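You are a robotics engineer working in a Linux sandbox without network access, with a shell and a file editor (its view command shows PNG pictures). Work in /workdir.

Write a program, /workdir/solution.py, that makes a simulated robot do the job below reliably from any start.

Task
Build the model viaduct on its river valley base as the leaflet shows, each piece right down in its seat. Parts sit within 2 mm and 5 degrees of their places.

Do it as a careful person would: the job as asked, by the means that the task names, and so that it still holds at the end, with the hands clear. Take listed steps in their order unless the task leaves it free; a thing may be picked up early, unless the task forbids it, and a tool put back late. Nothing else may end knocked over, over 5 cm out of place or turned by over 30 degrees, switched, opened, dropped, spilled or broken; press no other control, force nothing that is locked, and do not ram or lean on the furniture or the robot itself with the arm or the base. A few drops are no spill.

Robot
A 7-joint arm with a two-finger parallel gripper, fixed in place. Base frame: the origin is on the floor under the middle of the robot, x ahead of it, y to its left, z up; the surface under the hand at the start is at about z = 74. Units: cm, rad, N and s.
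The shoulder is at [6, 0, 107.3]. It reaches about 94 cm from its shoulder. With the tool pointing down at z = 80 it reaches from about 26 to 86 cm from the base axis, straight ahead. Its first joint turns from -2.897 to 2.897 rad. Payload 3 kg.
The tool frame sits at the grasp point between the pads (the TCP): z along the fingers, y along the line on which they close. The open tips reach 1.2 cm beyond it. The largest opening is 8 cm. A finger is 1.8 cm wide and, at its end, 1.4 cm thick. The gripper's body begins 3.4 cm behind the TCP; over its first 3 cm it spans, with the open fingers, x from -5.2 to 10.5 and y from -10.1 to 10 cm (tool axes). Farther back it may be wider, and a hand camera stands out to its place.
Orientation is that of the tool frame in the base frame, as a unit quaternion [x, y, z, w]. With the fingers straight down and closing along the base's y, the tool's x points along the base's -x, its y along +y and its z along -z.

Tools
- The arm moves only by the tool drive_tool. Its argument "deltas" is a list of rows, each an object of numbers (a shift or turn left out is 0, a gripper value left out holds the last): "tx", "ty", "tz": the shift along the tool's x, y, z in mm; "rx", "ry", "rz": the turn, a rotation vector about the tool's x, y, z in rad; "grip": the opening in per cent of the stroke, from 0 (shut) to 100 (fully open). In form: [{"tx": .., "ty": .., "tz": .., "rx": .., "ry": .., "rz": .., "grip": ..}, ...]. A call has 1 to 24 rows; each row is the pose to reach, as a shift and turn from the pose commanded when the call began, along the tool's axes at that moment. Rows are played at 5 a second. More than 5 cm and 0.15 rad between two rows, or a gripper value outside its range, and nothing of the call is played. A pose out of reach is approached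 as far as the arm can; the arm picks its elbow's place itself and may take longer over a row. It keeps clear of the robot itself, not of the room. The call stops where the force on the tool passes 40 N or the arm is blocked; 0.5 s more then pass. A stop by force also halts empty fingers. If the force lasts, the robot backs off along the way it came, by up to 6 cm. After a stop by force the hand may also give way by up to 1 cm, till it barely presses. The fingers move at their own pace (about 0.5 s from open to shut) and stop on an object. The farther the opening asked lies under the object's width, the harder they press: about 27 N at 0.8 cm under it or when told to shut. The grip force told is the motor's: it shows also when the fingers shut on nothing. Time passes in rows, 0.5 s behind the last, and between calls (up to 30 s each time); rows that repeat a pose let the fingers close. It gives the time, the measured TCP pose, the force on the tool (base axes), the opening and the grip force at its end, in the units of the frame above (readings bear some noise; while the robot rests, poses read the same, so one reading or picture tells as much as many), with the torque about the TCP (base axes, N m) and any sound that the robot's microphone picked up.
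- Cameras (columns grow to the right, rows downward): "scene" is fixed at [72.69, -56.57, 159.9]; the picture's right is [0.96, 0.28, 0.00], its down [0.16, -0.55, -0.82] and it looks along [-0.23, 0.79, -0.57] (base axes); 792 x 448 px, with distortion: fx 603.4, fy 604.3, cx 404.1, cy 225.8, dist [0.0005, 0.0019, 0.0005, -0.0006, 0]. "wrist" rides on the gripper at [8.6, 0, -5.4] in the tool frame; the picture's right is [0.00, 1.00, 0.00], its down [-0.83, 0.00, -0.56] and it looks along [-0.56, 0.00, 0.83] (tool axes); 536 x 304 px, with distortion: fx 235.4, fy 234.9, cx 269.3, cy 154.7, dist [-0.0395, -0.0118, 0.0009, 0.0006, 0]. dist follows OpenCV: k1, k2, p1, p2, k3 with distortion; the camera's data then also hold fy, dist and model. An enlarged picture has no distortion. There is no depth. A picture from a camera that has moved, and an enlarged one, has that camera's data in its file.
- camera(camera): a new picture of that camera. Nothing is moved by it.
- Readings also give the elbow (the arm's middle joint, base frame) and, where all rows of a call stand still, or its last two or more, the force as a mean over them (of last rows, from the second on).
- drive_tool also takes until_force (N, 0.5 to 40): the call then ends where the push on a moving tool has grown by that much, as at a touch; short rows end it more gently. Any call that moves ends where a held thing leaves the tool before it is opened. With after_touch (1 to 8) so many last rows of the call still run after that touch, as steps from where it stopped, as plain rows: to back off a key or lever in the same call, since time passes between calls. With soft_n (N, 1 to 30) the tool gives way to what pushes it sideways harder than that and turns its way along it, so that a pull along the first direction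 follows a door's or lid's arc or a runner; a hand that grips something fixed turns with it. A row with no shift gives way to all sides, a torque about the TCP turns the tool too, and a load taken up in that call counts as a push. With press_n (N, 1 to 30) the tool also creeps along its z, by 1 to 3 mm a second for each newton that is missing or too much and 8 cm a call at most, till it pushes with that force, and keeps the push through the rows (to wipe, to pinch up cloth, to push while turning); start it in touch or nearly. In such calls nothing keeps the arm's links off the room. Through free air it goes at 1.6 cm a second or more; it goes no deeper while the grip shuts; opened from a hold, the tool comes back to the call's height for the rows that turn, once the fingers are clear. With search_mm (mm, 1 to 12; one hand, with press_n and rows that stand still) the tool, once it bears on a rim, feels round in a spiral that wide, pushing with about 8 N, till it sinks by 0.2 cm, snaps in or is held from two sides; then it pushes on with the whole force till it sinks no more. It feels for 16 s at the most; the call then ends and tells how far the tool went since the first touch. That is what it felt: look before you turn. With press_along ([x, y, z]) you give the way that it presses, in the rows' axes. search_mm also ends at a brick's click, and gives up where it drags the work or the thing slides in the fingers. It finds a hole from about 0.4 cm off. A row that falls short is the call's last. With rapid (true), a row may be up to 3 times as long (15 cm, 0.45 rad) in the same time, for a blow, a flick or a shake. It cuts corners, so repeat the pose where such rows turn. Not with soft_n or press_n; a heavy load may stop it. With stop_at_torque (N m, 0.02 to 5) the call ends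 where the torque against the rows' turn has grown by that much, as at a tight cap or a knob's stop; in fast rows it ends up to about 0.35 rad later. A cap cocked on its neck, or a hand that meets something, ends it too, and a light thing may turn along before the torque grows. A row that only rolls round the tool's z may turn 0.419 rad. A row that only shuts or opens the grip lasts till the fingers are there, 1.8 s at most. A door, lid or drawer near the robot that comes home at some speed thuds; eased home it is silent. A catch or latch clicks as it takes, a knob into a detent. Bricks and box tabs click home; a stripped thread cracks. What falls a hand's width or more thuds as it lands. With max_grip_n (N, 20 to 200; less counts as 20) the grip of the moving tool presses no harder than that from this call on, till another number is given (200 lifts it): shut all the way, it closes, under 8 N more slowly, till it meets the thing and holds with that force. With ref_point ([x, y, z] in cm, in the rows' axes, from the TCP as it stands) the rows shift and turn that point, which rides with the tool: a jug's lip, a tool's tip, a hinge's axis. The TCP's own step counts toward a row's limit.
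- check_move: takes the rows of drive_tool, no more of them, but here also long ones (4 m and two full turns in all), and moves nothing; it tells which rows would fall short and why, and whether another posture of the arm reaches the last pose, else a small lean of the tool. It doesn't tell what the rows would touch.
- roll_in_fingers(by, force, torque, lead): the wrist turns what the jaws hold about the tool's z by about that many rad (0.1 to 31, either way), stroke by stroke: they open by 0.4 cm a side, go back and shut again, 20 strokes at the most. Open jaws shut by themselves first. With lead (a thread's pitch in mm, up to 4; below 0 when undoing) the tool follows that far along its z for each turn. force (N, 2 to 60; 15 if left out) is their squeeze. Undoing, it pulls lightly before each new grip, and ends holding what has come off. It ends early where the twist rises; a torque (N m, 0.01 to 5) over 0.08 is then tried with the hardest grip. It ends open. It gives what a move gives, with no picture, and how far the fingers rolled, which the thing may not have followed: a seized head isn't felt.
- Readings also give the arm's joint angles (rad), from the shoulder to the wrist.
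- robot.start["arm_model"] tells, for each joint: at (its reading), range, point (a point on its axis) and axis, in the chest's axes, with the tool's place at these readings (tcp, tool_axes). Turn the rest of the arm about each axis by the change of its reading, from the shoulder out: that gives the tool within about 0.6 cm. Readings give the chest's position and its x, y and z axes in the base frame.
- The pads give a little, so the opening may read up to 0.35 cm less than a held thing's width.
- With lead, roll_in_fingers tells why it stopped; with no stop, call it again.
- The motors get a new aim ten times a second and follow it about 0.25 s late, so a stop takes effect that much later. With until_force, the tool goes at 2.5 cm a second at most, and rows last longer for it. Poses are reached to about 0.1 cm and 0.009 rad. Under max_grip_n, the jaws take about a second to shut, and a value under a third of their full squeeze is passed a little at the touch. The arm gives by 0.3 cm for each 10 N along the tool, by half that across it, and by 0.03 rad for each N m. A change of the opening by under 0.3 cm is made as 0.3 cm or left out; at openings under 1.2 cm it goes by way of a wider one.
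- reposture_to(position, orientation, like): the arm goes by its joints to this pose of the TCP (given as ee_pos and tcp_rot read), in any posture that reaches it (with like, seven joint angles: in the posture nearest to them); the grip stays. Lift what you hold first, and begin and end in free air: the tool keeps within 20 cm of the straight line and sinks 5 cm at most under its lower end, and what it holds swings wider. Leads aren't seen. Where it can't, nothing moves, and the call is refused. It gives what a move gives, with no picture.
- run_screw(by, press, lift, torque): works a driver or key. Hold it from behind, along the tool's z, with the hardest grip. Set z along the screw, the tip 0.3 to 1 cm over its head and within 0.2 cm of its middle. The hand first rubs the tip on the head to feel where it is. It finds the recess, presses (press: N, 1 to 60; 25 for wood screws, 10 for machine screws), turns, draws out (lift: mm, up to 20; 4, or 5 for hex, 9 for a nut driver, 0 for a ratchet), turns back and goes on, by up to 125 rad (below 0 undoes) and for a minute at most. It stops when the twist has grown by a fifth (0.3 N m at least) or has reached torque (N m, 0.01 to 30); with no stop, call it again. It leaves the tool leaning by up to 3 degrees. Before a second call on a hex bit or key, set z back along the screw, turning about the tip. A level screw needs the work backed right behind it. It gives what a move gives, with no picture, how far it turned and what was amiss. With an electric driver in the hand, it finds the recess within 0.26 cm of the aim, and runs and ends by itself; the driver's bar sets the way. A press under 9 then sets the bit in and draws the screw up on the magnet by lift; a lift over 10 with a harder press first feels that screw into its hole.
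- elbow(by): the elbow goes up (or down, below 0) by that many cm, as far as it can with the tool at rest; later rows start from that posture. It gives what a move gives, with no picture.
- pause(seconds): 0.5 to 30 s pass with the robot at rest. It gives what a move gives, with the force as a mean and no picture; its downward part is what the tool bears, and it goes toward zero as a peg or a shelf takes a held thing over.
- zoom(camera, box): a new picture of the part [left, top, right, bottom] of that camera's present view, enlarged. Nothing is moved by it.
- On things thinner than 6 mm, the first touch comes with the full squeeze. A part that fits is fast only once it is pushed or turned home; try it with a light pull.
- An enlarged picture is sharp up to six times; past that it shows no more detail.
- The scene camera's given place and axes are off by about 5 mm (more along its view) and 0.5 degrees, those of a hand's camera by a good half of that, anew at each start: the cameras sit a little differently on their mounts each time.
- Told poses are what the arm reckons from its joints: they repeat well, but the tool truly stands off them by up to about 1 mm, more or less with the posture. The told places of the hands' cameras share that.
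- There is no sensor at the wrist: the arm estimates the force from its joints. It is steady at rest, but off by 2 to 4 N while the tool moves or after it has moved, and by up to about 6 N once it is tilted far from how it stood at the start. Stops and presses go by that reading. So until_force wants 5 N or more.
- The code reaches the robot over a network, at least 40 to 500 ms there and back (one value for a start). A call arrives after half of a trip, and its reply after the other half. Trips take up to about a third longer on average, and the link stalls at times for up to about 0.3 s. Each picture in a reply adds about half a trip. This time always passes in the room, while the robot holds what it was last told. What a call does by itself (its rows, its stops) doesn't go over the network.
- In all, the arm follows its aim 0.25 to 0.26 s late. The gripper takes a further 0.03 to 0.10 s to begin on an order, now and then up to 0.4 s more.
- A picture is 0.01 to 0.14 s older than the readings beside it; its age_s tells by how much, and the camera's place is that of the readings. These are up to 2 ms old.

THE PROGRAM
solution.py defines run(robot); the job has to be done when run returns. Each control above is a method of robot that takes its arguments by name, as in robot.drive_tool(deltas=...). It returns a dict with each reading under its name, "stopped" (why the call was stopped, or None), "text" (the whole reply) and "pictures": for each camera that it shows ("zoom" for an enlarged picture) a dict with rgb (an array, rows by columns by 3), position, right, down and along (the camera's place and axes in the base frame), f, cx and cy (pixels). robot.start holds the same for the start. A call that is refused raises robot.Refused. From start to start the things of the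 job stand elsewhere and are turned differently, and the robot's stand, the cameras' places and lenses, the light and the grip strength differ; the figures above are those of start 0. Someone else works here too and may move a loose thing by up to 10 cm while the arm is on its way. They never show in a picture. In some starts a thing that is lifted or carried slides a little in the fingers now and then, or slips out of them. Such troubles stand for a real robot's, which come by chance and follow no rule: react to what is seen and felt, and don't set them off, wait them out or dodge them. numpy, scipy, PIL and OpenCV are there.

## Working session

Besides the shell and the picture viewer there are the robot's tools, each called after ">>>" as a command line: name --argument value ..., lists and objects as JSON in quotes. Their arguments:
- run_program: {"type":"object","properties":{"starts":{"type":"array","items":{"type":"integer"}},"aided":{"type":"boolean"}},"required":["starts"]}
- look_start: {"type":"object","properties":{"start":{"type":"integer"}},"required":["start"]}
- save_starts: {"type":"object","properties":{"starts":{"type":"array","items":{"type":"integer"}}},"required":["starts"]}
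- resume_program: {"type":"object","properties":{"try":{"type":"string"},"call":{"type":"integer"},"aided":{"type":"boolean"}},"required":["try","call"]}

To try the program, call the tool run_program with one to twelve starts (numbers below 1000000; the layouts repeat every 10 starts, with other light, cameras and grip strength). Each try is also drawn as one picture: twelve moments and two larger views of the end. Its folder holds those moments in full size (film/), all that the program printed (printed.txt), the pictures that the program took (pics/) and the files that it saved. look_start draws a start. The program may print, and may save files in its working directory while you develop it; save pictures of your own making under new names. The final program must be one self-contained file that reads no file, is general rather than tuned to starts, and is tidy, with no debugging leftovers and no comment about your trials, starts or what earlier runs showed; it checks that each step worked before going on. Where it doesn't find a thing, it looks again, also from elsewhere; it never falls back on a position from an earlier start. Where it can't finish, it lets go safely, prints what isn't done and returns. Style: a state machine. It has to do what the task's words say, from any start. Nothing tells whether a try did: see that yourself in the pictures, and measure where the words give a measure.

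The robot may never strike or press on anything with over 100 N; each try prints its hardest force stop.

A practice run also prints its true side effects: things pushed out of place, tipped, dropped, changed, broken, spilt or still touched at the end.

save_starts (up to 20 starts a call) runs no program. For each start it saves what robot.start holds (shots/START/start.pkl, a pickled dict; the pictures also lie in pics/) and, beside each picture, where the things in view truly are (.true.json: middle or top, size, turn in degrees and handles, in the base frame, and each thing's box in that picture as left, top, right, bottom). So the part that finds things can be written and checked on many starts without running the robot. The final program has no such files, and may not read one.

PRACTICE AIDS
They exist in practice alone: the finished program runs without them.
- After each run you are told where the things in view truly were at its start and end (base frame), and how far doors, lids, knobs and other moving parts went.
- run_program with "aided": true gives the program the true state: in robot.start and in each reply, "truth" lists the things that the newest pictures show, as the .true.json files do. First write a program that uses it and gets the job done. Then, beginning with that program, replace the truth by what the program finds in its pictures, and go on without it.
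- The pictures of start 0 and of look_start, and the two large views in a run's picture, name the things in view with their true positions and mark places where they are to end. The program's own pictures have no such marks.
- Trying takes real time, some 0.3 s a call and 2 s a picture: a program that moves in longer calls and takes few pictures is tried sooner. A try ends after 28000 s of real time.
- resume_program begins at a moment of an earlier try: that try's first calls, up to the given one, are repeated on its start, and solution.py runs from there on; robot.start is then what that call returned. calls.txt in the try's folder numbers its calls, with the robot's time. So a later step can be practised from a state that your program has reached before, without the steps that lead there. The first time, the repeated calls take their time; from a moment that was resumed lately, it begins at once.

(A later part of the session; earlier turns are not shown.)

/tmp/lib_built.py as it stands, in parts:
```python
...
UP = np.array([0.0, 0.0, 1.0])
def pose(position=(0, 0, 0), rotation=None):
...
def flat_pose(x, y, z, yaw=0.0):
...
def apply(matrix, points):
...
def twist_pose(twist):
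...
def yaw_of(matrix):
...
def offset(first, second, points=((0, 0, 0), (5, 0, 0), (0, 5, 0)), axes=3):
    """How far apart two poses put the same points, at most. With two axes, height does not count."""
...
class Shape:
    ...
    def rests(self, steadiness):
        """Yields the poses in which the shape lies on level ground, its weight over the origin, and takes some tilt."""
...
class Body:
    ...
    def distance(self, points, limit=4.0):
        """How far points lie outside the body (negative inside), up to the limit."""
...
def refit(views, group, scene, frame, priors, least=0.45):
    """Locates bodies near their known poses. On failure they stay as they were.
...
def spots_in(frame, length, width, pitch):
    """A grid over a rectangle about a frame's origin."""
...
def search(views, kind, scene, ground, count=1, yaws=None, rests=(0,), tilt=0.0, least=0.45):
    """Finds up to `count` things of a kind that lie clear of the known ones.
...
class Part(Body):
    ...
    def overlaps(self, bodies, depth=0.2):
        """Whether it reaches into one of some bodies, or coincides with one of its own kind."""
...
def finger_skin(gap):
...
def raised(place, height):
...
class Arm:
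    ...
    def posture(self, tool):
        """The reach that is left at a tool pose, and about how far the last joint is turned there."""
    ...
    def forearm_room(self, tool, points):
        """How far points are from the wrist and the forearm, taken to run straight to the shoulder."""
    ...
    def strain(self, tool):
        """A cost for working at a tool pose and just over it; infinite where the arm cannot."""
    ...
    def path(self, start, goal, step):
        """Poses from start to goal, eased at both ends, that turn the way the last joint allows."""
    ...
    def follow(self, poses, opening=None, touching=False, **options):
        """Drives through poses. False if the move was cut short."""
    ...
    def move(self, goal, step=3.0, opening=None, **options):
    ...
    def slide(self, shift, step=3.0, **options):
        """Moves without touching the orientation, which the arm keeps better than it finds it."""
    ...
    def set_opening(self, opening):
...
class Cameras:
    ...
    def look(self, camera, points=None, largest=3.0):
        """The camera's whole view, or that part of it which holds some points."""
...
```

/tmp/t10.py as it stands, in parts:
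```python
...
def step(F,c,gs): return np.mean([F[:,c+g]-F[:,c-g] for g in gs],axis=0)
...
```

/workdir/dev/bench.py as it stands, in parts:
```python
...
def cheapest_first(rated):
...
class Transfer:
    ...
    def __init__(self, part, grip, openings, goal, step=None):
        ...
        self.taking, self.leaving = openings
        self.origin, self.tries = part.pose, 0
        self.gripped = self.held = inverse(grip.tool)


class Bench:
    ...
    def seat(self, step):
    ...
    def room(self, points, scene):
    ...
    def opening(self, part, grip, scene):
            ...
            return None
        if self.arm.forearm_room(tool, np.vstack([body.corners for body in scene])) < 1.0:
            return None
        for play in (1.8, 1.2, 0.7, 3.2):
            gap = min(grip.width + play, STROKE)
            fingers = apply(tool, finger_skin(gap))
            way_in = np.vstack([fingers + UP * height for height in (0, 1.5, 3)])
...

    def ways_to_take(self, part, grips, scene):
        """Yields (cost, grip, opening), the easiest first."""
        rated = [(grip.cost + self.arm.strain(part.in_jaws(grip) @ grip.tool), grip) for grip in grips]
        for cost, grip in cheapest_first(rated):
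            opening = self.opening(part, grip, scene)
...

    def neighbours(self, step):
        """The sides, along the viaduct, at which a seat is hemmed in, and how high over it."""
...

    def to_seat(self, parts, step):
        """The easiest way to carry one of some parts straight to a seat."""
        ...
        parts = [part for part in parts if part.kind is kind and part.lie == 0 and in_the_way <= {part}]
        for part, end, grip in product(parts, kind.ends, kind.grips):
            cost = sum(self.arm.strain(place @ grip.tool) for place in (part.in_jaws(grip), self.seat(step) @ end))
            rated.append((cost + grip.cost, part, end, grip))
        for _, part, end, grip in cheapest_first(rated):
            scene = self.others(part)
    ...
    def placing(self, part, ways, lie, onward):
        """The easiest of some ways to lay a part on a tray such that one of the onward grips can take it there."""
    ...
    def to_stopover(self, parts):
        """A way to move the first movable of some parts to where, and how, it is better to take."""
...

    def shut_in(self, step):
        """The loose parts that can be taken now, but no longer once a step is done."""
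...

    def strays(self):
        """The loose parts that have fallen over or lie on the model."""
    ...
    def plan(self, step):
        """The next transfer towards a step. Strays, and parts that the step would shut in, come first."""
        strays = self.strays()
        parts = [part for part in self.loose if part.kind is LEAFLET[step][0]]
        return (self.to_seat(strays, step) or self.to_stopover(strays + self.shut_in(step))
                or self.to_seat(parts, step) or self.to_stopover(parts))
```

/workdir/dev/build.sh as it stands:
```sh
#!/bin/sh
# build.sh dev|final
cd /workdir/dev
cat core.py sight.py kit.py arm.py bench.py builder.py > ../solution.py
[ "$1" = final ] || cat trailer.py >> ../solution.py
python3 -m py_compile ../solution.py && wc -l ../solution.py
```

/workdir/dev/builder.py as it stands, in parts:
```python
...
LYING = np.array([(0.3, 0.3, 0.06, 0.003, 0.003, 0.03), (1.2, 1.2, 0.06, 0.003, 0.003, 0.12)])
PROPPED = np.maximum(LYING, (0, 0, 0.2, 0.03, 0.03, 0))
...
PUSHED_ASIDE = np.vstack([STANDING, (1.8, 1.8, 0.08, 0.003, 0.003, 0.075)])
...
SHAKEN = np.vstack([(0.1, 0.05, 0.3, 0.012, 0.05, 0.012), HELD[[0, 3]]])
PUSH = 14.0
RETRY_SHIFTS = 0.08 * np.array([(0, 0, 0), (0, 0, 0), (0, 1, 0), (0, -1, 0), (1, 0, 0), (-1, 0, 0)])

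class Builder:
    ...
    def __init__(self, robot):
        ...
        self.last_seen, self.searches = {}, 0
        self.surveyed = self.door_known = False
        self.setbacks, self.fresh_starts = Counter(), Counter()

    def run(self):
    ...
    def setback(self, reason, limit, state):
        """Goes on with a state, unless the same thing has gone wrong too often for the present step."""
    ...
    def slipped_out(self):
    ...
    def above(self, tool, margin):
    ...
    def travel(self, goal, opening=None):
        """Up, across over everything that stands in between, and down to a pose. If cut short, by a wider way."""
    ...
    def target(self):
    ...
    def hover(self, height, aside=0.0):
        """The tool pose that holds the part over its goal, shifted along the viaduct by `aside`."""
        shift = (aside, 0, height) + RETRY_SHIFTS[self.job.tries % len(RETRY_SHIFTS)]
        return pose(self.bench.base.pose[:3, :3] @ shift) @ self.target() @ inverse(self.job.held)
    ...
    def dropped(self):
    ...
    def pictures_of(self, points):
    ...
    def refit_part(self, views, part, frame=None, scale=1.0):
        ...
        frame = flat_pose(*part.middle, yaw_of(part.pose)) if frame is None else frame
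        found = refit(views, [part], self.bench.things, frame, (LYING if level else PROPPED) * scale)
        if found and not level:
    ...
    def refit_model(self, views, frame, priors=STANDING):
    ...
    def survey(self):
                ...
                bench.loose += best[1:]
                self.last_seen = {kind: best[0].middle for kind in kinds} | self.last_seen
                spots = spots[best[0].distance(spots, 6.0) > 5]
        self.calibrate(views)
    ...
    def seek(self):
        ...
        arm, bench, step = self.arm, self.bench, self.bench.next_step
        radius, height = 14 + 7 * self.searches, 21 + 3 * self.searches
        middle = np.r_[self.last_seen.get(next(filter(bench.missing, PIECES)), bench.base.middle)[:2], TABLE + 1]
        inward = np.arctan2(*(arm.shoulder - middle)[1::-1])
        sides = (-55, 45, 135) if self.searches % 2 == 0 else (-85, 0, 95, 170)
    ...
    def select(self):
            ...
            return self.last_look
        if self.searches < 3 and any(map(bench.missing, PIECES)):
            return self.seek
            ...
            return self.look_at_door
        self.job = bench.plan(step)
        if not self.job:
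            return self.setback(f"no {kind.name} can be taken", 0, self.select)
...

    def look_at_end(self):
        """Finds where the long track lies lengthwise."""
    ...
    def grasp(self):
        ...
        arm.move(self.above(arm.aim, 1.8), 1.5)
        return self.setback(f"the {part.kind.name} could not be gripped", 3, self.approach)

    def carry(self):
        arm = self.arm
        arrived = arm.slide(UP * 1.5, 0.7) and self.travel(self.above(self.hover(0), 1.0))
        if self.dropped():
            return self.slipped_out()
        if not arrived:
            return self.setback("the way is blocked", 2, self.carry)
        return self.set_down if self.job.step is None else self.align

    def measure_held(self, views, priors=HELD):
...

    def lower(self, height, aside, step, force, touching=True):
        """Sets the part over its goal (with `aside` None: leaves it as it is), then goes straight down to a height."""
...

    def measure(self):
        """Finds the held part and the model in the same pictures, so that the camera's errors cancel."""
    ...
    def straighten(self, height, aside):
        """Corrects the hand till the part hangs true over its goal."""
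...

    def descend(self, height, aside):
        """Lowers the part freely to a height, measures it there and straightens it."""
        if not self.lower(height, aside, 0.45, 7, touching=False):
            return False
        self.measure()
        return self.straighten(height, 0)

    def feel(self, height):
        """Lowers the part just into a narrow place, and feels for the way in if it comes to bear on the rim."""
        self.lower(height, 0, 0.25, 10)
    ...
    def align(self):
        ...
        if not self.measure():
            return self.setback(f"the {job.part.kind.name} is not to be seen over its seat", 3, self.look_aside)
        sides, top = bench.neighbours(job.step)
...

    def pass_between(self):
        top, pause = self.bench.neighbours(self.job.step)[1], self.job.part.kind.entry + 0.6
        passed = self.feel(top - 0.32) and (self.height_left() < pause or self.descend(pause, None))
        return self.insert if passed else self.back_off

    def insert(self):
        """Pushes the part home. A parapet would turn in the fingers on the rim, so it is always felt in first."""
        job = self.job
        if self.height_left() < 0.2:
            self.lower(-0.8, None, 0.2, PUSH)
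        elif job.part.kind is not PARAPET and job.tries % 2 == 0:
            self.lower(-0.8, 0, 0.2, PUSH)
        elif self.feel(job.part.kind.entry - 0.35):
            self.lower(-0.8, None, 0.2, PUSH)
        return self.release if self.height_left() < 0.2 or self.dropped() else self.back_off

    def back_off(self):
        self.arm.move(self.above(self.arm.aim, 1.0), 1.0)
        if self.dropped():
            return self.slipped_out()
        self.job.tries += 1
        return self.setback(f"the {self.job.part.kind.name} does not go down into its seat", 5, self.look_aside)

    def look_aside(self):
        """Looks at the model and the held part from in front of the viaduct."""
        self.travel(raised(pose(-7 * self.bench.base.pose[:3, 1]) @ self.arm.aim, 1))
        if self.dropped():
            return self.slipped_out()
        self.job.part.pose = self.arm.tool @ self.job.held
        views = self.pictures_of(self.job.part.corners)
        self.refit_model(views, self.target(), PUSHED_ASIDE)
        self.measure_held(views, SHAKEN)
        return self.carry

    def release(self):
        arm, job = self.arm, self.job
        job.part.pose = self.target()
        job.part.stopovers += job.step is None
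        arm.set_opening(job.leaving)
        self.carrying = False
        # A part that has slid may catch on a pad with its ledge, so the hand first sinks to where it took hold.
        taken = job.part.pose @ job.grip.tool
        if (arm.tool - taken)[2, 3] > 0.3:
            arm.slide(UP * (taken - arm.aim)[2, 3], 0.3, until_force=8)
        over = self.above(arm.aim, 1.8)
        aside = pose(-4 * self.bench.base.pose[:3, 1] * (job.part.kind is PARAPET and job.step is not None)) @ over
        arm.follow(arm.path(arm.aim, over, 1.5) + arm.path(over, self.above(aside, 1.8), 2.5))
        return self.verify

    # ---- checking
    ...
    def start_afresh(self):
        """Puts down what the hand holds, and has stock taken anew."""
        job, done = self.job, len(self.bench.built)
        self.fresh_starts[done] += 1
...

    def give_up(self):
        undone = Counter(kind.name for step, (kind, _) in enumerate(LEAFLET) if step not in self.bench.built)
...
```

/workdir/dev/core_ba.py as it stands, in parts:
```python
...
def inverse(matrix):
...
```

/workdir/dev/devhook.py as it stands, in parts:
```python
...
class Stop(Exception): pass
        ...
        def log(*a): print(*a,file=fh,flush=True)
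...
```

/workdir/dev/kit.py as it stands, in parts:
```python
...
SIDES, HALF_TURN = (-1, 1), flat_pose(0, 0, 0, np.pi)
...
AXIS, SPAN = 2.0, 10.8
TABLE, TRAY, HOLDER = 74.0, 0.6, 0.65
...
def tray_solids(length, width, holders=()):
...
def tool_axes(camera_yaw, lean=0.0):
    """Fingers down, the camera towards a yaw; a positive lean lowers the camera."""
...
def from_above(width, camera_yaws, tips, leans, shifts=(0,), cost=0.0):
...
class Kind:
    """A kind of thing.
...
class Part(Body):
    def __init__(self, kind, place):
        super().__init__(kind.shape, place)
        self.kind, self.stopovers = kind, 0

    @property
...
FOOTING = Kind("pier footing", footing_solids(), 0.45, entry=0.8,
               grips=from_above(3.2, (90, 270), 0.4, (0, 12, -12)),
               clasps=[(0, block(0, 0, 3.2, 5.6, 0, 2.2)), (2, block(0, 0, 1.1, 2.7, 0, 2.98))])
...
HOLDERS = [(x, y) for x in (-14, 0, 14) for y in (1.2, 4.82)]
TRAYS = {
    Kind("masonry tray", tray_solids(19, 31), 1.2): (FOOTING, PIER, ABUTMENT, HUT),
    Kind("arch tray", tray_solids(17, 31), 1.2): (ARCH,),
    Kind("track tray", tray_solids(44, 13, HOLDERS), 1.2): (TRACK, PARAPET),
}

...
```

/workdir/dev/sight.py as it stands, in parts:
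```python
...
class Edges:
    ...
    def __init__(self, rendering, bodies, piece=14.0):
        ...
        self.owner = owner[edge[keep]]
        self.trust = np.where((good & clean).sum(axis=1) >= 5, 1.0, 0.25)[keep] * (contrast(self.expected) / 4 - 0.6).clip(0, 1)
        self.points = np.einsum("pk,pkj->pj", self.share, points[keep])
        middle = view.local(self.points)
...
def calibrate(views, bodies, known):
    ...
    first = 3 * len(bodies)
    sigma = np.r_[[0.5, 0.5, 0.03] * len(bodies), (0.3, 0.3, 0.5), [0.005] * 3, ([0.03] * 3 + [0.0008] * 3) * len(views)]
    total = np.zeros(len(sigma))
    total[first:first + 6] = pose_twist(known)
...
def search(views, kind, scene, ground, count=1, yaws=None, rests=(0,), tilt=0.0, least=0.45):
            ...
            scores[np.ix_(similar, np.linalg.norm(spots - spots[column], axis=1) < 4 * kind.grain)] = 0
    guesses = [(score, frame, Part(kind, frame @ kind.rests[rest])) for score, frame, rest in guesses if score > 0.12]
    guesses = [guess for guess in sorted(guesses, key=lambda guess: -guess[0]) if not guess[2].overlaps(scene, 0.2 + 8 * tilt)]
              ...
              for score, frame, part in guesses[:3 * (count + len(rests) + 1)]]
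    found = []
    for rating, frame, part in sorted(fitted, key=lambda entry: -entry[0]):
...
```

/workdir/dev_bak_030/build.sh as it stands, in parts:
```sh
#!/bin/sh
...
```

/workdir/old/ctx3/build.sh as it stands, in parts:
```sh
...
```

View /workdir/runs/030_start56/film.png

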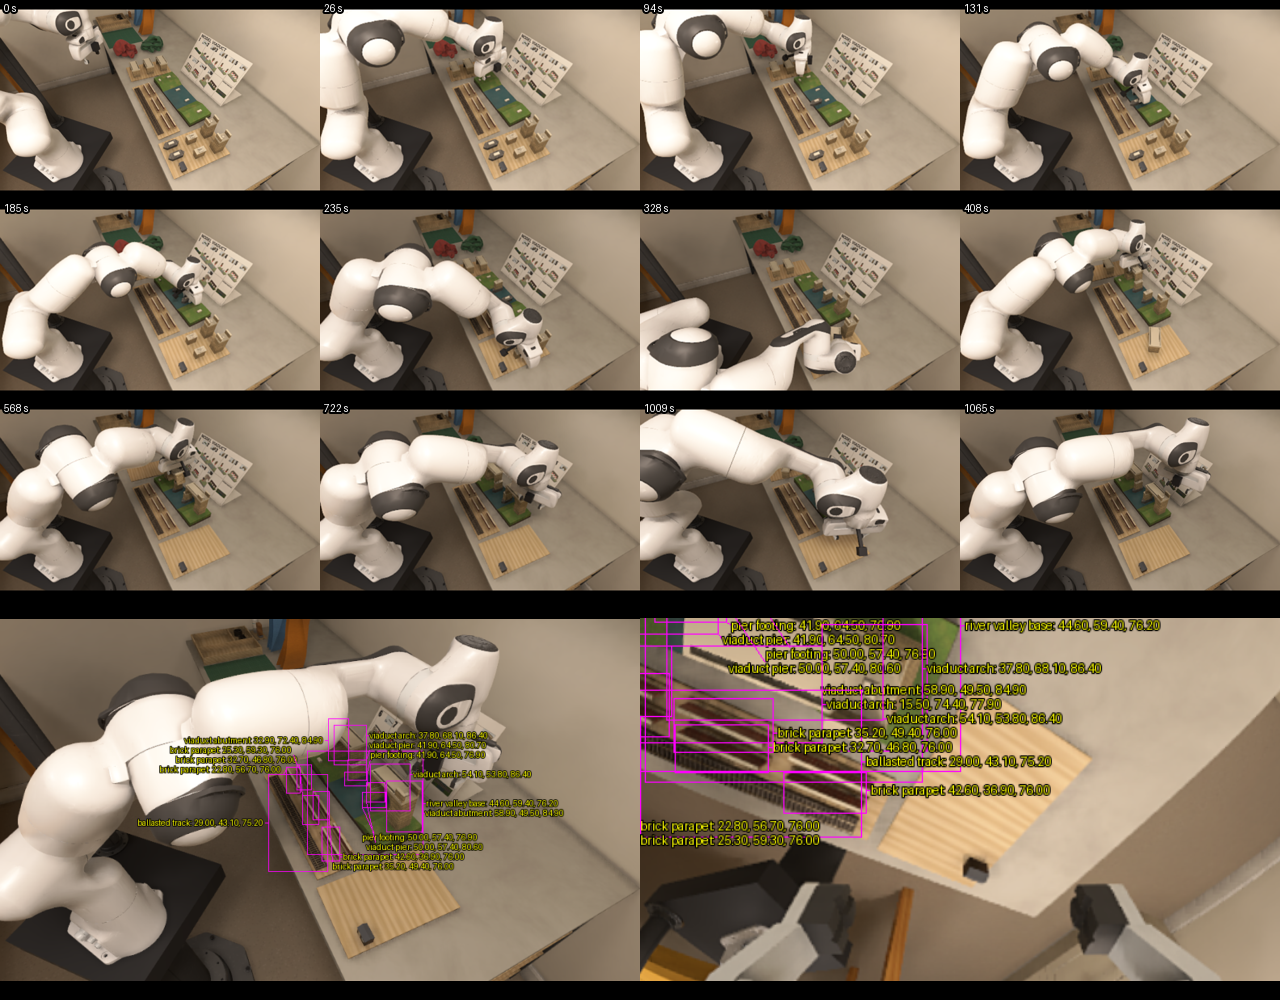

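```bash
cd /workdir/dev; cat sub.py; python3 - <<'E'
from sub import sub,cut
# ---- kit
sub('kit.py','''               grips=from_above(3.2, (90, 270), 0.4, (0, 12, -12)),''','''               grips=from_above(3.2, (90, 270), 0.4, (0, 12, -12)) + from_above(1.35, (90, 270), 2.37, (0,), cost=4),''')
sub('kit.py','''        self.kind, self.stopovers = kind, 0
''','''        self.kind, self.stopovers, self.tries, self.failed_grips = kind, 0, 0, Counter()
''')
sub('kit.py','''TRAYS = {
    Kind("masonry tray", tray_solids(19, 31), 1.2): (FOOTING, PIER, ABUTMENT, HUT),
    Kind("arch tray", tray_solids(17, 31), 1.2): (ARCH,),
    Kind("track tray", tray_solids(44, 13, HOLDERS), 1.2): (TRACK, PARAPET),
}''','''TRACK_TRAY = Kind("track tray", tray_solids(44, 13, HOLDERS), 1.2)
TRAYS = {
    Kind("masonry tray", tray_solids(19, 31), 1.2): (FOOTING, PIER, ABUTMENT, HUT),
    Kind("arch tray", tray_solids(17, 31), 1.2): (ARCH,),
    TRACK_TRAY: (TRACK, PARAPET),
}''')
# ---- bench
sub('bench.py','''        self.origin, self.tries = part.pose, 0
''','''        self.origin = part.pose
''')
sub('bench.py','''        if self.arm.forearm_room(tool, np.vstack([body.corners for body in scene])) < 1.0:
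            return None
''','''        if self.arm.forearm_room(tool, np.vstack([body.corners for body in scene])) < 1.0:
            return None
        if self.room(apply(tool, finger_skin(grip.width)), scene) < 0.05:
            return None
''')
sub('bench.py','''        rated = [(grip.cost + self.arm.strain(part.in_jaws(grip) @ grip.tool), grip) for grip in grips]
        for cost, grip in cheapest_first(rated):''','''        for cost, grip in cheapest_first((self.effort(part, grip), grip) for grip in grips):''')
sub('bench.py','''    def ways_to_take(self''','''    def effort(self, part, grip):
        return grip.cost + 2 * part.failed_grips[grip] + self.arm.strain(part.in_jaws(grip) @ grip.tool)

    def ways_to_take(self''')
sub('bench.py','''    def to_seat(self, parts, step):''','''    def to_seat(self, parts, step, grips=None):''')
sub('bench.py','''        for part, end, grip in product(parts, kind.ends, kind.grips):
            cost = sum(self.arm.strain(place @ grip.tool) for place in (part.in_jaws(grip), self.seat(step) @ end))
            rated.append((cost + grip.cost, part, end, grip))
''','''        for part, end, grip in product(parts, kind.ends, grips or kind.grips):
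            rated.append((self.effort(part, grip) + self.arm.strain(self.seat(step) @ end @ grip.tool), part, end, grip))
''')
cut('bench.py','    def shut_in(self','    def strays(self','''    def tray_of(self, kind):
        return next((tray for tray in self.trays if kind in TRAYS[tray.kind]), None)

    def load_of(self, tray):
        return [part for part in self.loose if tray.distance(part.corners, 0.3).min() < 0.3]

    def shut_in(self, kind):
        """Whether the viaduct leaves the hand no room at some part that stands on its tray."""
        tray = self.tray_of(kind)
        return tray and any(part.lie == 0 and not any(self.ways_to_take(part, kind.grips, self.model))
                            for part in self.load_of(tray) if part.kind is kind)

''')
sub('bench.py','''        """The next transfer towards a step. Strays, and parts that the step would shut in, come first."""''','''        """The next transfer towards a step. Strays come first."""''')
sub('bench.py','''        return (self.to_seat(strays, step) or self.to_stopover(strays + self.shut_in(step))''','''        return (self.to_seat(strays, step) or self.to_stopover(strays)''')
# ---- builder
sub('builder.py','''RETRY_SHIFTS[self.job.tries % len(RETRY_SHIFTS)]''','''RETRY_SHIFTS[self.job.part.tries % len(RETRY_SHIFTS)]''')
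sub('builder.py','''        self.surveyed = self.door_known = False
''','''        self.surveyed = self.door_known = False
        self.tray_pulls = 0
''')
sub('builder.py','''        self.job = bench.plan(step)
''','''        if kind is PARAPET and self.tray_pulls < 2 and bench.shut_in(kind):
            return self.pull_tray
        self.job = bench.plan(step)
''')
sub('builder.py','''    def look_at_end(self):''','''    def pull_tray(self):
        """Draws the parapets' tray back from the viaduct, with the shut fingers pressing on its free half."""
        arm, bench = self.arm, self.bench
        tray = bench.tray_of(PARAPET)
        group, shift = [tray] + bench.load_of(tray), -1.3 * bench.base.pose[:3, 1]
        tool = tray.pose @ pose((0, -3.2, TRAY + 1.2), tool_axes(-np.pi / 2))
        self.tray_pulls += 1
        if self.travel(self.above(tool, 1.0), 0.0):
            arm.move(raised(tool, -0.8), 0.2, until_force=8)
            arm.slide(shift, 0.3, press_n=10)
            arm.slide(UP * 4)
            for body in group:
                body.pose = pose(shift) @ body.pose
        refit([self.cameras.look("wrist")], group, bench.things, tray.pose, LYING)
        return self.select

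    def look_at_end(self):''')
sub('builder.py','''        return self.setback(f"the {part.kind.name} could not be gripped", 3, self.approach)''','''        part.failed_grips[job.grip] += 1
        return self.setback(f"the {part.kind.name} could not be gripped", 4, self.select)''')
sub('builder.py','''self.travel(self.above(self.hover(0), 1.0))
        if self.dropped():
            return self.slipped_out()
        if not arrived:
            return self.setback("the way is blocked", 2, self.carry)
        return self.set_down if self.job.step is None else self.align''','''self.travel(self.above(self.hover(0), 3.0 if stopover else 1.0))
        if self.dropped():
            return self.slipped_out()
        if not arrived:
            return self.setback("the way is blocked", 2, self.carry)
        return self.set_down if stopover else self.align''')
sub('builder.py','''    def carry(self):
        arm = self.arm
''','''    def carry(self):
        arm, stopover = self.arm, self.job.step is None
''')
cut('builder.py','    def lower(self','    def measure(self):','''    def over_goal(self, height, aside):
        """The pose that, without any turn, brings the part over its goal; with `aside` None only to the height."""
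        arm, held = self.arm, self.job.held
        shift = (self.hover(height, aside or 0) @ held - arm.tool @ held)[:3, 3] * (UP if aside is None else 1)
        return pose(arm.tool[:3, 3] + shift, arm.aim[:3, :3])

    def lower(self, height, aside, step, force, touching=True):
        """Sets the part over its goal, then goes straight down to a height."""
        arm, goal = self.arm, self.over_goal(height, aside)
        over = raised(goal, (arm.aim - goal)[2, 3] - 0.15)
        return arm.follow([over] + arm.path(over, goal, step), None, touching, until_force=force)

    def set_down(self):
        """Stands the part on a tray."""
        job = self.job
        if self.measure_held([self.cameras.look("wrist")]):
            self.arm.move(self.above(self.hover(0), 1.0), 0.5, until_force=8)
        self.lower(0.3, 0, 0.6, 8) and self.lower(-0.8, None, 0.15, 6)
        if self.dropped():
            return self.slipped_out()
        job.part.pose = self.target()
        job.part.stopovers += 1
        self.last_seen[job.part.kind] = job.part.middle
        return self.shift_grip if job.part.kind is PARAPET and job.part.lie == 0 else self.release

    def shift_grip(self):
        """A parapet would topple off its tongue, so the fingers stay close round it on their way to the next grip."""
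        bench, job = self.bench, self.job
        alike = [grip for grip in PARAPET.grips if grip.tool[:3, 1] @ job.grip.tool[:3, 1] > 0]
        onward = bench.to_seat([job.part], bench.next_step, alike)
        if not onward:
            return self.release
        self.arm.set_opening(job.grip.width + 0.6)
        self.job, self.carrying = onward, False
        return self.grasp

''')
cut('builder.py','    def descend(self','    def feel(self','''    def descend(self, height, aside):
        """Lowers the part freely to a height and straightens it there. False if it has met something."""
        gripped = self.job.gripped
        if not self.lower(height, aside, 0.45, 7, touching=False):
            return False
        self.measure()
        return self.job.gripped is gripped and self.straighten(height, 0)

''')
cut('builder.py','    def pass_between(self','    def insert(self','''    def pass_between(self):
        """One end of the part dips in between its neighbours with room to spare and is brought up against one of
        them. The other end then has all the play to itself."""
        arm, job = self.arm, self.job
        top = self.bench.neighbours(job.step)[1]
        level, ways = self.over_goal(top, 0), []
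        for side in SIDES:
            edge = pose(self.target()[:3, 3], self.bench.base.pose[:3, :3]) @ pose((side * SPAN / 2, 0, top))
            ways.append([edge @ twist_pose(np.array([side * along, 0, height, 0, side * tilt, 0]))
                         @ inverse(edge) @ level for along, height, tilt in DIP])
        way = max(ways, key=lambda poses: min(arm.posture(place)[0] for place in poses))
        passed = arm.follow(way, touching=True, until_force=10) and self.descend(job.part.kind.entry + 0.5, None)
        return self.insert if passed else self.back_off

''')
sub('builder.py','''job.part.kind is not PARAPET and job.tries % 2 == 0''','''job.part.kind is not PARAPET and job.part.tries % 2 == 0''')
cut('builder.py','    def back_off(self','    def release(self','''    def back_off(self):
        self.arm.move(self.above(self.arm.aim, 3.0), 1.0)
        self.job.part.tries += 1
        return self.look_again("does not go down into its seat")

    def look_again(self, reason):
        if self.dropped():
            return self.slipped_out()
        return self.setback(f"the {self.job.part.kind.name} {reason}", 5, self.look_aside)

    def look_aside(self):
        """Looks at the model and the held part from in front of the viaduct.

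        A part that no longer sits in the fingers as it was taken is set down and taken anew."""
        job = self.job
        self.travel(raised(pose(-7 * self.bench.base.pose[:3, 1]) @ self.arm.aim, 1))
        if self.dropped():
            return self.slipped_out()
        job.part.pose = self.arm.tool @ job.held
        views = self.pictures_of(job.part.corners)
        self.refit_model(views, self.target(), PUSHED_ASIDE)
        if self.measure_held(views, SHAKEN) and offset(job.held, inverse(job.grip.tool)) < 0.15:
            return self.carry
        return self.put_back

    def put_back(self):
        job = self.job
        job.part.pose = job.origin
        back = self.bench.placing(job.part, [(0, job.grip, job.taking)], job.part.lie, [job.grip])
        job.step, job.goal = None, back.goal if back else job.origin
        return self.carry

''')
sub('builder.py','''            return self.setback(f"the {job.part.kind.name} is not to be seen over its seat", 3, self.look_aside)''','''            return self.look_again("is not to be seen over its seat")''')
sub('builder.py','''        job.part.stopovers += job.step is None
        arm.set_opening(job.leaving)''','''        arm.set_opening(job.leaving)''')
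cut('builder.py','        job, done = self.job, len(self.bench.built)','    def give_up','''        done = len(self.bench.built)
        self.fresh_starts[done] += 1
        self.setbacks.clear()
        self.surveyed = False
        if not self.carrying:
            return self.select
        return self.put_back if self.fresh_starts[done] <= 3 else self.give_up

''')
sub('builder.py','''RETRY_SHIFTS = ''','''# A part's way in between two neighbours: its leading end's shift towards them and height over them, and its tilt.
DIP = [(-0.15, 0.4, 0.045), (-0.3, 0.4, 0.09), (-0.3, 0.1, 0.09), (-0.3, -0.25, 0.09), (-0.3, -0.55, 0.09),
       (-0.3, -0.55, 0.09), (-0.08, -0.55, 0.09), (0.13, -0.55, 0.09), (0.13, -0.55, 0.09), (0.13, -0.55, 0.06),
       (0.13, -0.55, 0.03), (0.13, -0.55, 0), (0.13, -0.55, 0), (0, -0.8, 0)]
RETRY_SHIFTS = ''')
# seeking: several centres
sub('builder.py','''        radius, height = 14 + 7 * self.searches, 21 + 3 * self.searches
        middle = np.r_[self.last_seen.get(next(filter(bench.missing, PIECES)), bench.base.middle)[:2], TABLE + 1]
''','''        kind = next(filter(bench.missing, PIECES))
        home = (bench.tray_of(kind) or bench.base).middle
        last = self.last_seen.get(kind, home)
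        middle, radius, height = [(last, 14, 21), (last, 22, 24), (home, 22, 24), (bench.base.middle, 32, 29)][self.searches]
        middle = np.r_[middle[:2], TABLE + 1]
''')
sub('builder.py','''if self.searches < 3 and''','''if self.searches < 4 and''')
sub('builder.py','''                self.last_seen = {kind: best[0].middle for kind in kinds} | self.last_seen
''','')
E
grep -n "tries" *.py | grep -v "^core_ba"; python3 q.py 030_start54 SURVEY 40 | cut -c1-150 | tail -32
```

```text
def sub(fn,a,b,cnt=1):
    fn=fn if fn.startswith('/') else '/workdir/dev/'+fn
    s=open(fn).read(); assert a in s,(fn,a); open(fn,'w').write(s.replace(a,b,cnt))
def cut(fn,a,b,new):
    fn='/workdir/dev/'+fn; s=open(fn).read(); i=s.index(a); j=s.index(b,i) if b else len(s); open(fn,'w').write(s[:i]+new+s[j:])
builder.py:110:        shift = (aside, 0, height) + RETRY_SHIFTS[self.job.part.tries % len(RETRY_SHIFTS)]
builder.py:169:        arm, tries = self.arm, sum(self.setbacks.values())
builder.py:171:        bearing = np.arctan2(*(arm.aim[:2, 3] - arm.shoulder[:2])[::-1]) + 0.35 * tries * (-1) ** tries
builder.py:484:        elif job.part.kind is not PARAPET and job.part.tries % 2 == 0:
builder.py:492:        self.job.part.tries += 1
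devhook.py:86:                [b.__dict__.setdefault(k,v) for k,v in dict(last_seen={},surveyed=True,door_known=False,fresh_starts=L.Counter()).items()]; [p.__dict__.setdefault("stopovers",0) for p in b.bench.things]; b.job and [b.job.__dict__.setdefault(k,v) for k,v in dict(tries=0,gripped=b.job.held,origin=b.job.part.pose).items()]
kit.py:130:        self.kind, self.stopovers, self.tries, self.failed_grips = kind, 0, 0, Counter()
   #14 n=19  -> [59.58 17.52 98.07] yaw-99.7 lean0.0 F[-0.2 -1.7 0.1] gap8.00/0  
   L001 base q=0.55 d=[-0.02 -1.08 -0.38] r=[0.1 -0.0 -0.2]
   calibrate [-0.020 0.437 -0.049] [-022 007 011] rise 00
   L003 base q=0.86 d=[0 0 -0] r=[0.0 -0.0 0.0] (+4, best 0.86)
   search masonry tray spots=2516 views=6: [62.81 26.13 73.98]143.9 [9.60 81.52 73.98]117.2 [32.97 39.57 73.98]41.2
   search pier footing spots=2967 views=6: [52.17 21.70 74.59]143.7 [57.18 18.07 74.58]144.0
   search pier spots=3744 views=6: [59.86 28.84 74.59]144.5 [66.32 24.15 74.59]144.1
   search abutment spots=2457 views=6: [65.59 37.03 74.59]-36.0 [73.03 31.63 74.58]-35.8
   search hut spots=4895 views=6: [62.36 14.31 74.58]-36.3
   search arch tray spots=1997 views=6: [10.07 80.62 73.99]117.2 [25.24 49.95 73.99]41.0 [4.10 77.58 73.98]117.2
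   search arch spots=2622 views=6: [10.05 80.61 74.59]117.3 [0.78 75.87 74.59]117.2 [19.29 85.34 74.59]117.1
   search track tray spots=1518 views=6: [31.00 46.42 73.96]131.1 [38.13 38.27 73.97]131.2 [22.87 55.76 73.97]131.0
   search track spots=1197 views=6: 
   search parapet spots=6 views=6: 
   search track spots=1197 views=6: 
   search parapet spots=6 views=6: [41.19 36.67 75.17]-49.0 [31.94 47.23 75.17]-48.8 [34.63 49.63 75.17]-48.7 [25.47 60.17 75.16]-48.9 
   search track spots=1197 views=6: [28.03 43.86 74.58]131.1
   search parapet spots=6 views=6: 
   search track spots=1197 views=6: [28.03 43.85 74.58]-48.9
   search parapet spots=6 views=6: [32.55 51.99 75.18]-48.8 [29.85 49.62 75.18]-48.8 [39.07 39.10 75.18]-48.9
   search track spots=1197 views=6: 
   search parapet spots=6 views=6: 
   search track spots=1197 views=6: [29.27 42.43 74.58]-48.9
   search parapet spots=6 views=6: [35.74 48.37 75.19]-48.6 [33.01 46.01 75.18]-48.9 [23.81 56.57 75.17]-49.0 [26.53 58.94 75.17]-49.0
   calibrate [-09 0.426 -0.056] [-024 008 008] rise 00
SELECT b0 
SEEK b0 
   #16 n=1  -> [59.57 17.52 98.06] yaw-99.8 lean0.2 F[-0.4 -1.6 0.0] gap8.00/0  
   #17 n=2  -> [59.57 17.52 98.06] yaw-99.8 lean0.2 F[-0.3 -1.6 0.0] gap8.00/0  
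   #18 n=12  -> [35.09 38.36 95.98] yaw-63.1 lean0.3 F[-0.3 -2.4 -0.9] gap8.00/0  
   #20 n=20  -> [22.27 43.80 95.99] yaw-163.3 lean0.1 F[1.3 -2.2 -0.6] gap8.00/0  
   #22 n=24  -> [25.14 49.19 96.01] yaw-35.5 lean0.3 F[-0.5 -2.7 0.6] gap8.00/0  
```

```bash
cd /workdir/dev; ls ../runs/030_start54/dbg | grep cal; cat > /tmp/t1.py <<'E'
import sys; sys.path.insert(0,'/workdir/dev')
import tools,numpy as np,glob
L=tools.load(); f=tools.f
fn=sorted(glob.glob('/workdir/runs/030_start54/dbg/*_cal.pkl'))[1]
views,scene,_,r=tools.record(L,fn)
base=[b for b in scene if b.kind not in (L.TRACK,L.PARAPET,L.TRACK_TRAY)]
tray=L.Part(L.TRACK_TRAY,L.flat_pose(31.0,46.42,73.96,np.radians(131.1)))
loc=L.locate
def locate(v,g,s,fr,sg):
    p=g[0].pose.copy(); q=loc(v,g,s,fr,sg); print('   ',f(L.apply(np.linalg.inv(tray.pose),p[:3,3])),f(L.apply(np.linalg.inv(tray.pose),g[0].pose[:3,3])),'%.2f'%q); return q
L.locate=locate
spots=L.spots_in(L.raised(tray.pose,L.TRAY),44,13,0.7)
print(L.search(views,L.TRACK,base+[tray],{'wood':spots},1,L.yaw_of(tray.pose)+np.arange(2)*np.pi/2))
print(f(L.apply(np.linalg.inv(tray.pose),(28.03,43.86,74.6))))
E
python3 /tmp/t1.py
```

```text
002_cal.pkl
008_cal.pkl
122_cal.pkl
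124_cal.pkl
    [-1.42 3.61 0.60] [-1.39 3.92 0.61] 0.28
    [-5.68 3.61 0.60] [-5.68 3.92 0.61] 0.28
    [14.90 3.61 0.60] [14.82 3.91 0.60] 0.37
    [1.42 3.61 0.60] [1.52 3.92 0.61] 0.28
    [-9.94 3.61 0.60] [-10.03 3.92 0.60] 0.43
    [4.97 3.61 0.60] [4.83 3.92 0.61] 0.35
    [17.74 3.61 0.60] [17.71 3.91 0.60] 0.30
    [-10.03 3.92 0.60] [-10.03 3.92 0.60] 0.43
    [-1.39 3.92 0.61] [-1.39 3.92 0.61] 0.37
    [14.82 3.91 0.60] [14.80 3.91 0.60] 0.38
    [4.83 3.92 0.61] [4.82 3.92 0.61] 0.40
    [-5.68 3.92 0.61] [-5.68 3.92 0.61] 0.43
    [1.52 3.92 0.61] [1.52 3.92 0.61] 0.35
    [17.71 3.91 0.60] [17.70 3.91 0.60] 0.33
[]
[0.02 3.92 0.64]
```

```bash
cd /workdir/dev; python3 - <<'E'
from sub import sub,cut
cut('sight.py','    guesses = [(score, frame, Part(kind, frame @ kind.rests[rest]))','    found = []','''    guesses = [(score + 0.06 * (rest == 0), frame, Part(kind, frame @ kind.rests[rest]))
               for score, frame, rest in guesses if score > 0.12]
    guesses = sorted((guess for guess in guesses if not guess[2].overlaps(scene, 0.2 + 8 * tilt)),
                     key=lambda guess: -guess[0])
    slack = 0.6 * kind.grain
    sigma = np.array([max(slack, kind.shape.radius / 14), slack, 0.04 + 3 * tilt, tilt, tilt, 0.7 * pitch])
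    fitted = [(score + locate(views, [part], scene, frame, sigma), frame, part)
              for score, frame, part in guesses[:3 * (count + len(rests) + 1)]]
''')
sub('sight.py','''        self.trust = np.where((good & clean).sum(axis=1) >= 5, 1.0, 0.25)[keep] * (contrast(self.expected) / 4 - 0.6).clip(0, 1)
''','''        plain = (good & clean).sum(axis=1)[keep] >= 5
        self.trust = np.where(plain, 1.0, 0.25) * (contrast(self.expected) / 4 - 0.6).clip(0, 1)
''')
sub('sight.py','''    sigma = np.r_[[0.5, 0.5, 0.03] * len(bodies), (0.3, 0.3, 0.5), [0.005] * 3, ([0.03] * 3 + [0.0008] * 3) * len(views)]
''','''    mount, arm = [0.3, 0.3, 0.5] + [0.005] * 3, [0.03] * 3 + [0.0008] * 3
    sigma = np.array([0.5, 0.5, 0.03] * len(bodies) + mount + arm * len(views))
''')
sub('devhook.py','''[p.__dict__.setdefault("stopovers",0) for p in b.bench.things]''','''b.__dict__.setdefault('tray_pulls',0); [p.__dict__.setdefault(k,v) for p in b.bench.things for k,v in dict(stopovers=0,tries=0,failed_grips=L.Counter()).items()]''')
E
python3 /tmp/t1.py | tail -8; cat > /tmp/qs.py <<'E'
import re,glob,collections,numpy as np
D=collections.defaultdict(list)
for fn in sorted(glob.glob('/workdir/runs/0[12][0-9]_*/log.txt')+glob.glob('/workdir/runs/030_*/log.txt')):
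    txt=open(fn).read()
    for m in re.finditer(r'^APPROACH .*?\] (.*?) step.*?\n((?:(?:   |!!).*\n)*)',txt,re.M):
        qs=re.findall(r' q=(\S+)',m.group(2))
        if qs: D[m.group(1),'lost' if 'not where' in m.group(2) else 'ok'].append((float(qs[0]),fn.split('/')[3]))
for k,v in sorted(D.items()): v.sort(); print(k,len(v),v[:5] if k[1]=='ok' else v)
E
python3 /tmp/qs.py
```

```text
    [14.90 3.61 0.60] [13.28 3.91 0.60] 0.39
    [1.42 3.61 0.60] [0.03 3.92 0.61] 0.65
    [-9.94 3.61 0.60] [-9.74 3.92 0.60] 0.44
    [4.97 3.61 0.60] [2.93 3.92 0.61] 0.45
    [17.74 3.61 0.60] [17.36 3.90 0.60] 0.29
    [0.02 3.92 0.61] [0.03 3.92 0.61] 0.65
[<lib.Part object at 0x7f1b20469be0>]
[0.02 3.92 0.64]
('abutment', 'ok') 63 [(0.55, '011_start6'), (0.55, '012_start1'), (0.56, '011_start3'), (0.57, '012_start2'), (0.57, '012_start2')]
('arch', 'ok') 107 [(0.47, '012_start2'), (0.53, '012_start1'), (0.54, '011_start6'), (0.63, '011_start3'), (0.63, '012_start2')]
('hut', 'ok') 12 [(0.76, '021_start46'), (0.77, '025_start43'), (0.78, '025_start42'), (0.79, '018_start27'), (0.79, '025_start41')]
('parapet', 'lost') 6 [(0.25, '022_start46'), (0.36, '030_start52'), (0.36, '030_start52'), (0.39, '030_start52'), (0.4, '030_start50'), (0.45, '030_start57')]
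('parapet', 'ok') 145 [(0.45, '018_start5'), (0.46, '030_start57'), (0.47, '018_start27'), (0.49, '018_start5'), (0.51, '022_start46')]
('pier', 'ok') 59 [(0.44, '011_start3'), (0.46, '011_start3'), (0.47, '012_start1'), (0.48, '011_start6'), (0.5, '012_start2')]
('pier footing', 'lost') 2 [(0.04, '019_start36'), (0.04, '030_start55')]
('pier footing', 'ok') 61 [(0.69, '030_start56'), (0.7, '012_start1'), (0.7, '012_start2'), (0.7, '012_start2'), (0.71, '011_start6')]
('track', 'ok') 27 [(0.63, '012_start1'), (0.67, '019_start30'), (0.68, '012_start2'), (0.68, '012_start2'), (0.68, '025_start43')]
```

```bash
cd /workdir; python3 - <<'E'
import sys; sys.path.insert(0,'dev')
from sub import sub
sub('builder.py','(LYING if level else PROPPED) * scale)','(LYING if level else PROPPED) * scale, 0.35)')
E
grep -B8 "not where" runs/030_start50/log.txt | grep "L[0-9]" ; cat dev/rv.py; python3 dev/rv.py 030_start50 $(grep -B8 "not where" runs/030_start50/log.txt | grep -o "L[0-9][0-9][0-9]" | head -1 | tr -d L)
```

```text
   L138 parapet q=0.40 d=[-0.02 -0.01 0.02] r=[-0.0 0.0 0.0] (0.0s)
   L139 parapet q=0.41 d=[0.00 -0.00 0.00] r=[-0.0 0.0 0.0] (0.0s)
   L140 parapet q=0.40 d=[-0.02 -0.01 0.02] r=[-0.0 0.0 0.0] (0.0s)
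   L141 parapet q=0.41 d=[0.00 -0.00 0.00] r=[-0.0 0.0 0.0] (0.0s)
# rv.py RUN n[:view] ... : raw views of records, with wire of the group
import sys; sys.path.insert(0,'/workdir/dev')
import tools, numpy as np, cv2, glob
L=tools.load(); ims=[]
for a in sys.argv[2:]:
    n,_,k=a.partition(':')
    views,scene,group,r=tools.record(L,glob.glob('/workdir/runs/%s/dbg/%03d*.pkl'%(sys.argv[1],int(n)))[0])
    im=views[int(k or 0)].rgb.astype(np.uint8).copy(); cv2.putText(im,a,(4,14),cv2.FONT_HERSHEY_SIMPLEX,.5,(255,255,0),1,cv2.LINE_AA); ims.append(im)
tools.grid(ims,2,'/tmp/w.png')
```

View /tmp/w.png

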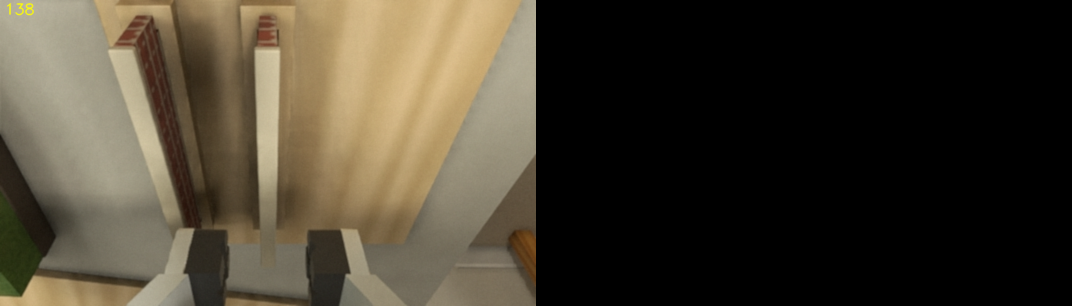

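```bash
cd /workdir; cat > dev/cfg.sh <<'E'
#!/bin/sh
# cfg.sh [RUN SNAP] [extra json]
if [ $# -ge 2 ]; then R="\"resume\":\"$(ls /workdir/runs/$1/snap/$(printf %04d $2)_*.pkl | head -1)\","; X=$3; else R=""; X=$1; fi
echo "{${R}${X:+$X,}\"overlay\":0,\"record\":1,\"joints\":1,\"max_setbacks\":14}" > /workdir/dev/cfg.json; cat /workdir/dev/cfg.json; sh /workdir/dev/build.sh dev
E
sh dev/cfg.sh 030_start52 272 '"stop_built":13'; for s in 53 56 57; do echo $s; grep -n "^ALIGN\|SETB" runs/030_start$s/log.txt | grep -B1 "SETB" | head -6 | cut -c1-90; done
```

```text
{"resume":"/workdir/runs/030_start52/snap/0272_align.pkl","stop_built":13,"overlay":0,"record":1,"joints":1,"max_setbacks":14}
1933 ../solution.py
53
790:ALIGN  [built 15, clock 570, real 1049, call 325] 
843:!! SETBACK the parapet does not go down into its seat
864:ALIGN  [built 15, clock 611, real 1179, call 342] 
953:!! SETBACK the parapet does not go down into its seat
974:ALIGN  [built 15, clock 659, real 1313, call 368] 
1026:!! SETBACK the parapet does not go down into its seat
56
57:!! SETBACK the pier footing slipped out
--
377:ALIGN  [built 6, clock 399, real 610, call 165] 
415:!! SETBACK the arch slipped out
--
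496:ALIGN  [built 8, clock 535, real 787, call 224] 
57
621:ALIGN  [built 12, clock 464, real 834, call 271] 
692:!! SETBACK the parapet is not seated
701:!! SETBACK the parapet is not where it was
--
955:ALIGN  [built 15, clock 692, real 1245, call 385] 
981:!! SETBACK the parapet does not go down into its seat
```

>>> resume_program --try "030_start52" --call 272

```text
start 52: the program ran to its end; ended at 543 s after 15 calls; force stops 0; side effects: none; picture: runs/032_start52/film.png
truly, at the start (base frame, cm): river valley base middle [44.6, 60.1, 76.2], turned -41.0 degrees; pier footing middle [50.1, 22.7, 76.1], turned -42.0 degrees; viaduct pier middle [58.5, 28.9, 77.6], turned -42.0 degrees; viaduct abutment middle [64.6, 36.9, 81.9], turned -42.0 degrees; pier footing middle [54.7, 18.5, 76.1], turned -42.0 degrees; viaduct pier middle [64.4, 23.5, 77.6], turned -42.0 degrees; viaduct abutment middle [71.4, 30.7, 81.9], turned -42.0 degrees; viaduct arch middle [6.4, 68.5, 77.9], turned -40.0 degrees; viaduct arch middle [13.1, 76.4, 77.9], turned -40.0 degrees; viaduct arch middle [19.9, 84.4, 77.9], turned -40.0 degrees; ballasted track middle [29.4, 42.0, 75.2], turned -39.0 degrees; brick parapet middle [21.7, 54.9, 76.0], turned -39.0 degrees; brick parapet middle [32.6, 46.1, 76.0], turned -39.0 degrees; brick parapet middle [43.5, 37.3, 76.0], turned -39.0 degrees; brick parapet middle [24.0, 57.7, 76.0], turned -39.0 degrees; brick parapet middle [34.9, 48.9, 76.0], turned -39.0 degrees
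truly, at the end (base frame, cm): river valley base middle [44.6, 60.1, 76.2], turned -41.0 degrees; pier footing middle [41.8, 65.1, 76.9], turned -41.0 degrees; viaduct pier middle [41.8, 65.1, 80.6], turned -41.0 degrees; viaduct abutment middle [32.9, 73.0, 84.9], turned 139.0 degrees; pier footing middle [49.9, 58.0, 76.9], turned -41.0 degrees; viaduct pier middle [50.0, 58.0, 80.6], turned -41.0 degrees; viaduct abutment middle [59.0, 50.2, 84.9], turned -41.0 degrees; viaduct arch middle [37.8, 68.7, 86.4], turned -41.0 degrees; viaduct arch middle [54.1, 54.5, 86.4], turned 139.0 degrees; viaduct arch middle [45.9, 61.6, 86.4], turned -41.0 degrees; ballasted track middle [45.9, 61.6, 90.3], turned -41.0 degrees; brick parapet middle [39.3, 70.4, 90.5], turned -41.0 degrees; brick parapet middle [47.5, 63.3, 90.5], turned -41.0 degrees; brick parapet middle [43.5, 37.3, 76.0], turned -39.0 degrees; brick parapet middle [55.6, 56.2, 90.5], turned 139.0 degrees; brick parapet middle [34.9, 48.9, 76.0], turned -39.0 degrees
built 13 calls 287 clock 542 real 41
```

```bash
cd /workdir; python3 dev/q.py 032_start52 ALIGN 30; grep -A1 "^PASS" runs/032_start52/log.txt | tail -1 | cut -c1-10;  grep -A3 "^PASS" runs/032_start52/log.txt | grep miss; sh dev/cfg.sh 030_start53 325 '"stop_built":16'
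```

```text
ALIGN b12 
   L001 base q=0.66 d=[0.09 0.11 0.06] r=[0.0 0.0 -0.0] (+1, best 0.67)
   L003 parapet q=0.72 d=[0 0 -0.02] r=[-0.0 -0.0 -0.1]
   #275 n=4 uf7 -> [47.50 63.35 95.12] yaw-41.0 lean0.3 F[-1.7 0.9 1.2] gap0.55/29  
   L004 base q=0.65 d=[0.03 -0.02 -0.02] r=[0.1 0.0 -0.0] (+1, best 0.65)
   L006 parapet q=0.55 d=[0 0 0.02] r=[-0.0 -0.1 -0.0] (+7, best 0.56)
PASS_BETWEEN b12 
   #278 n=14 uf10 -> [47.47 63.23 93.95] yaw-40.9 lean0.2 F[-0.4 0.2 0.7] gap0.55/29  
   #279 n=2 uf7 -> [47.43 63.26 93.59] yaw-40.9 lean0.2 F[-0.4 0.4 1.1] gap0.55/29  
   L014 base q=0.60 d=[0.03 0.03 -0.03] r=[-0.0 0.0 0.1] (+1, best 0.60)
   L016 parapet q=0.40 d=[0 0.01 0.04] r=[-0.1 -0.0 0.2] (+7, best 0.48 after d=[-0.02 0 -0.11] r=[-0.0 -2.8 0.2])
INSERT b12 
   #282 n=5 uf10 -> [47.47 63.32 92.88] yaw-40.9 lean0.2 F[-2.3 0.8 2.5] gap0.55/30  
   #283 n=7 uf14.0 -> [47.51 63.38 92.36] yaw-40.9 lean0.6 F[-1.9 0.4 9.7] gap0.55/29  
RELEASE b12 
   #284 n=2  -> [47.55 63.43 92.37] yaw-41.0 lean0.6 F[-1.1 0.5 -0.3] gap2.35/0  
   #285 n=6  -> [44.81 60.29 94.97] yaw-41.0 lean0.1 F[-0.8 1.9 0.5] gap2.35/0  
VERIFY b12 
   L024 parapet q=0.68 d=[0 -0.04 -0] r=[-0.0 0.0 -0.2] (+1, best 0.69)
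   L026 base q=0.71 d=[-0.01 -0.06 -0.03] r=[-0.1 0.1 -0.1]
   L027 parapet q=0.71 d=[0 0.01 0] r=[-0.0 0.1 -0.1]
SELECT b13 

   #278 dr
      miss [-0.01 -0.04 -0.00] [-0 -2 1]
{"resume":"/workdir/runs/030_start53/snap/0325_align.pkl","stop_built":16,"overlay":0,"record":1,"joints":1,"max_setbacks":14}
1933 ../solution.py
```

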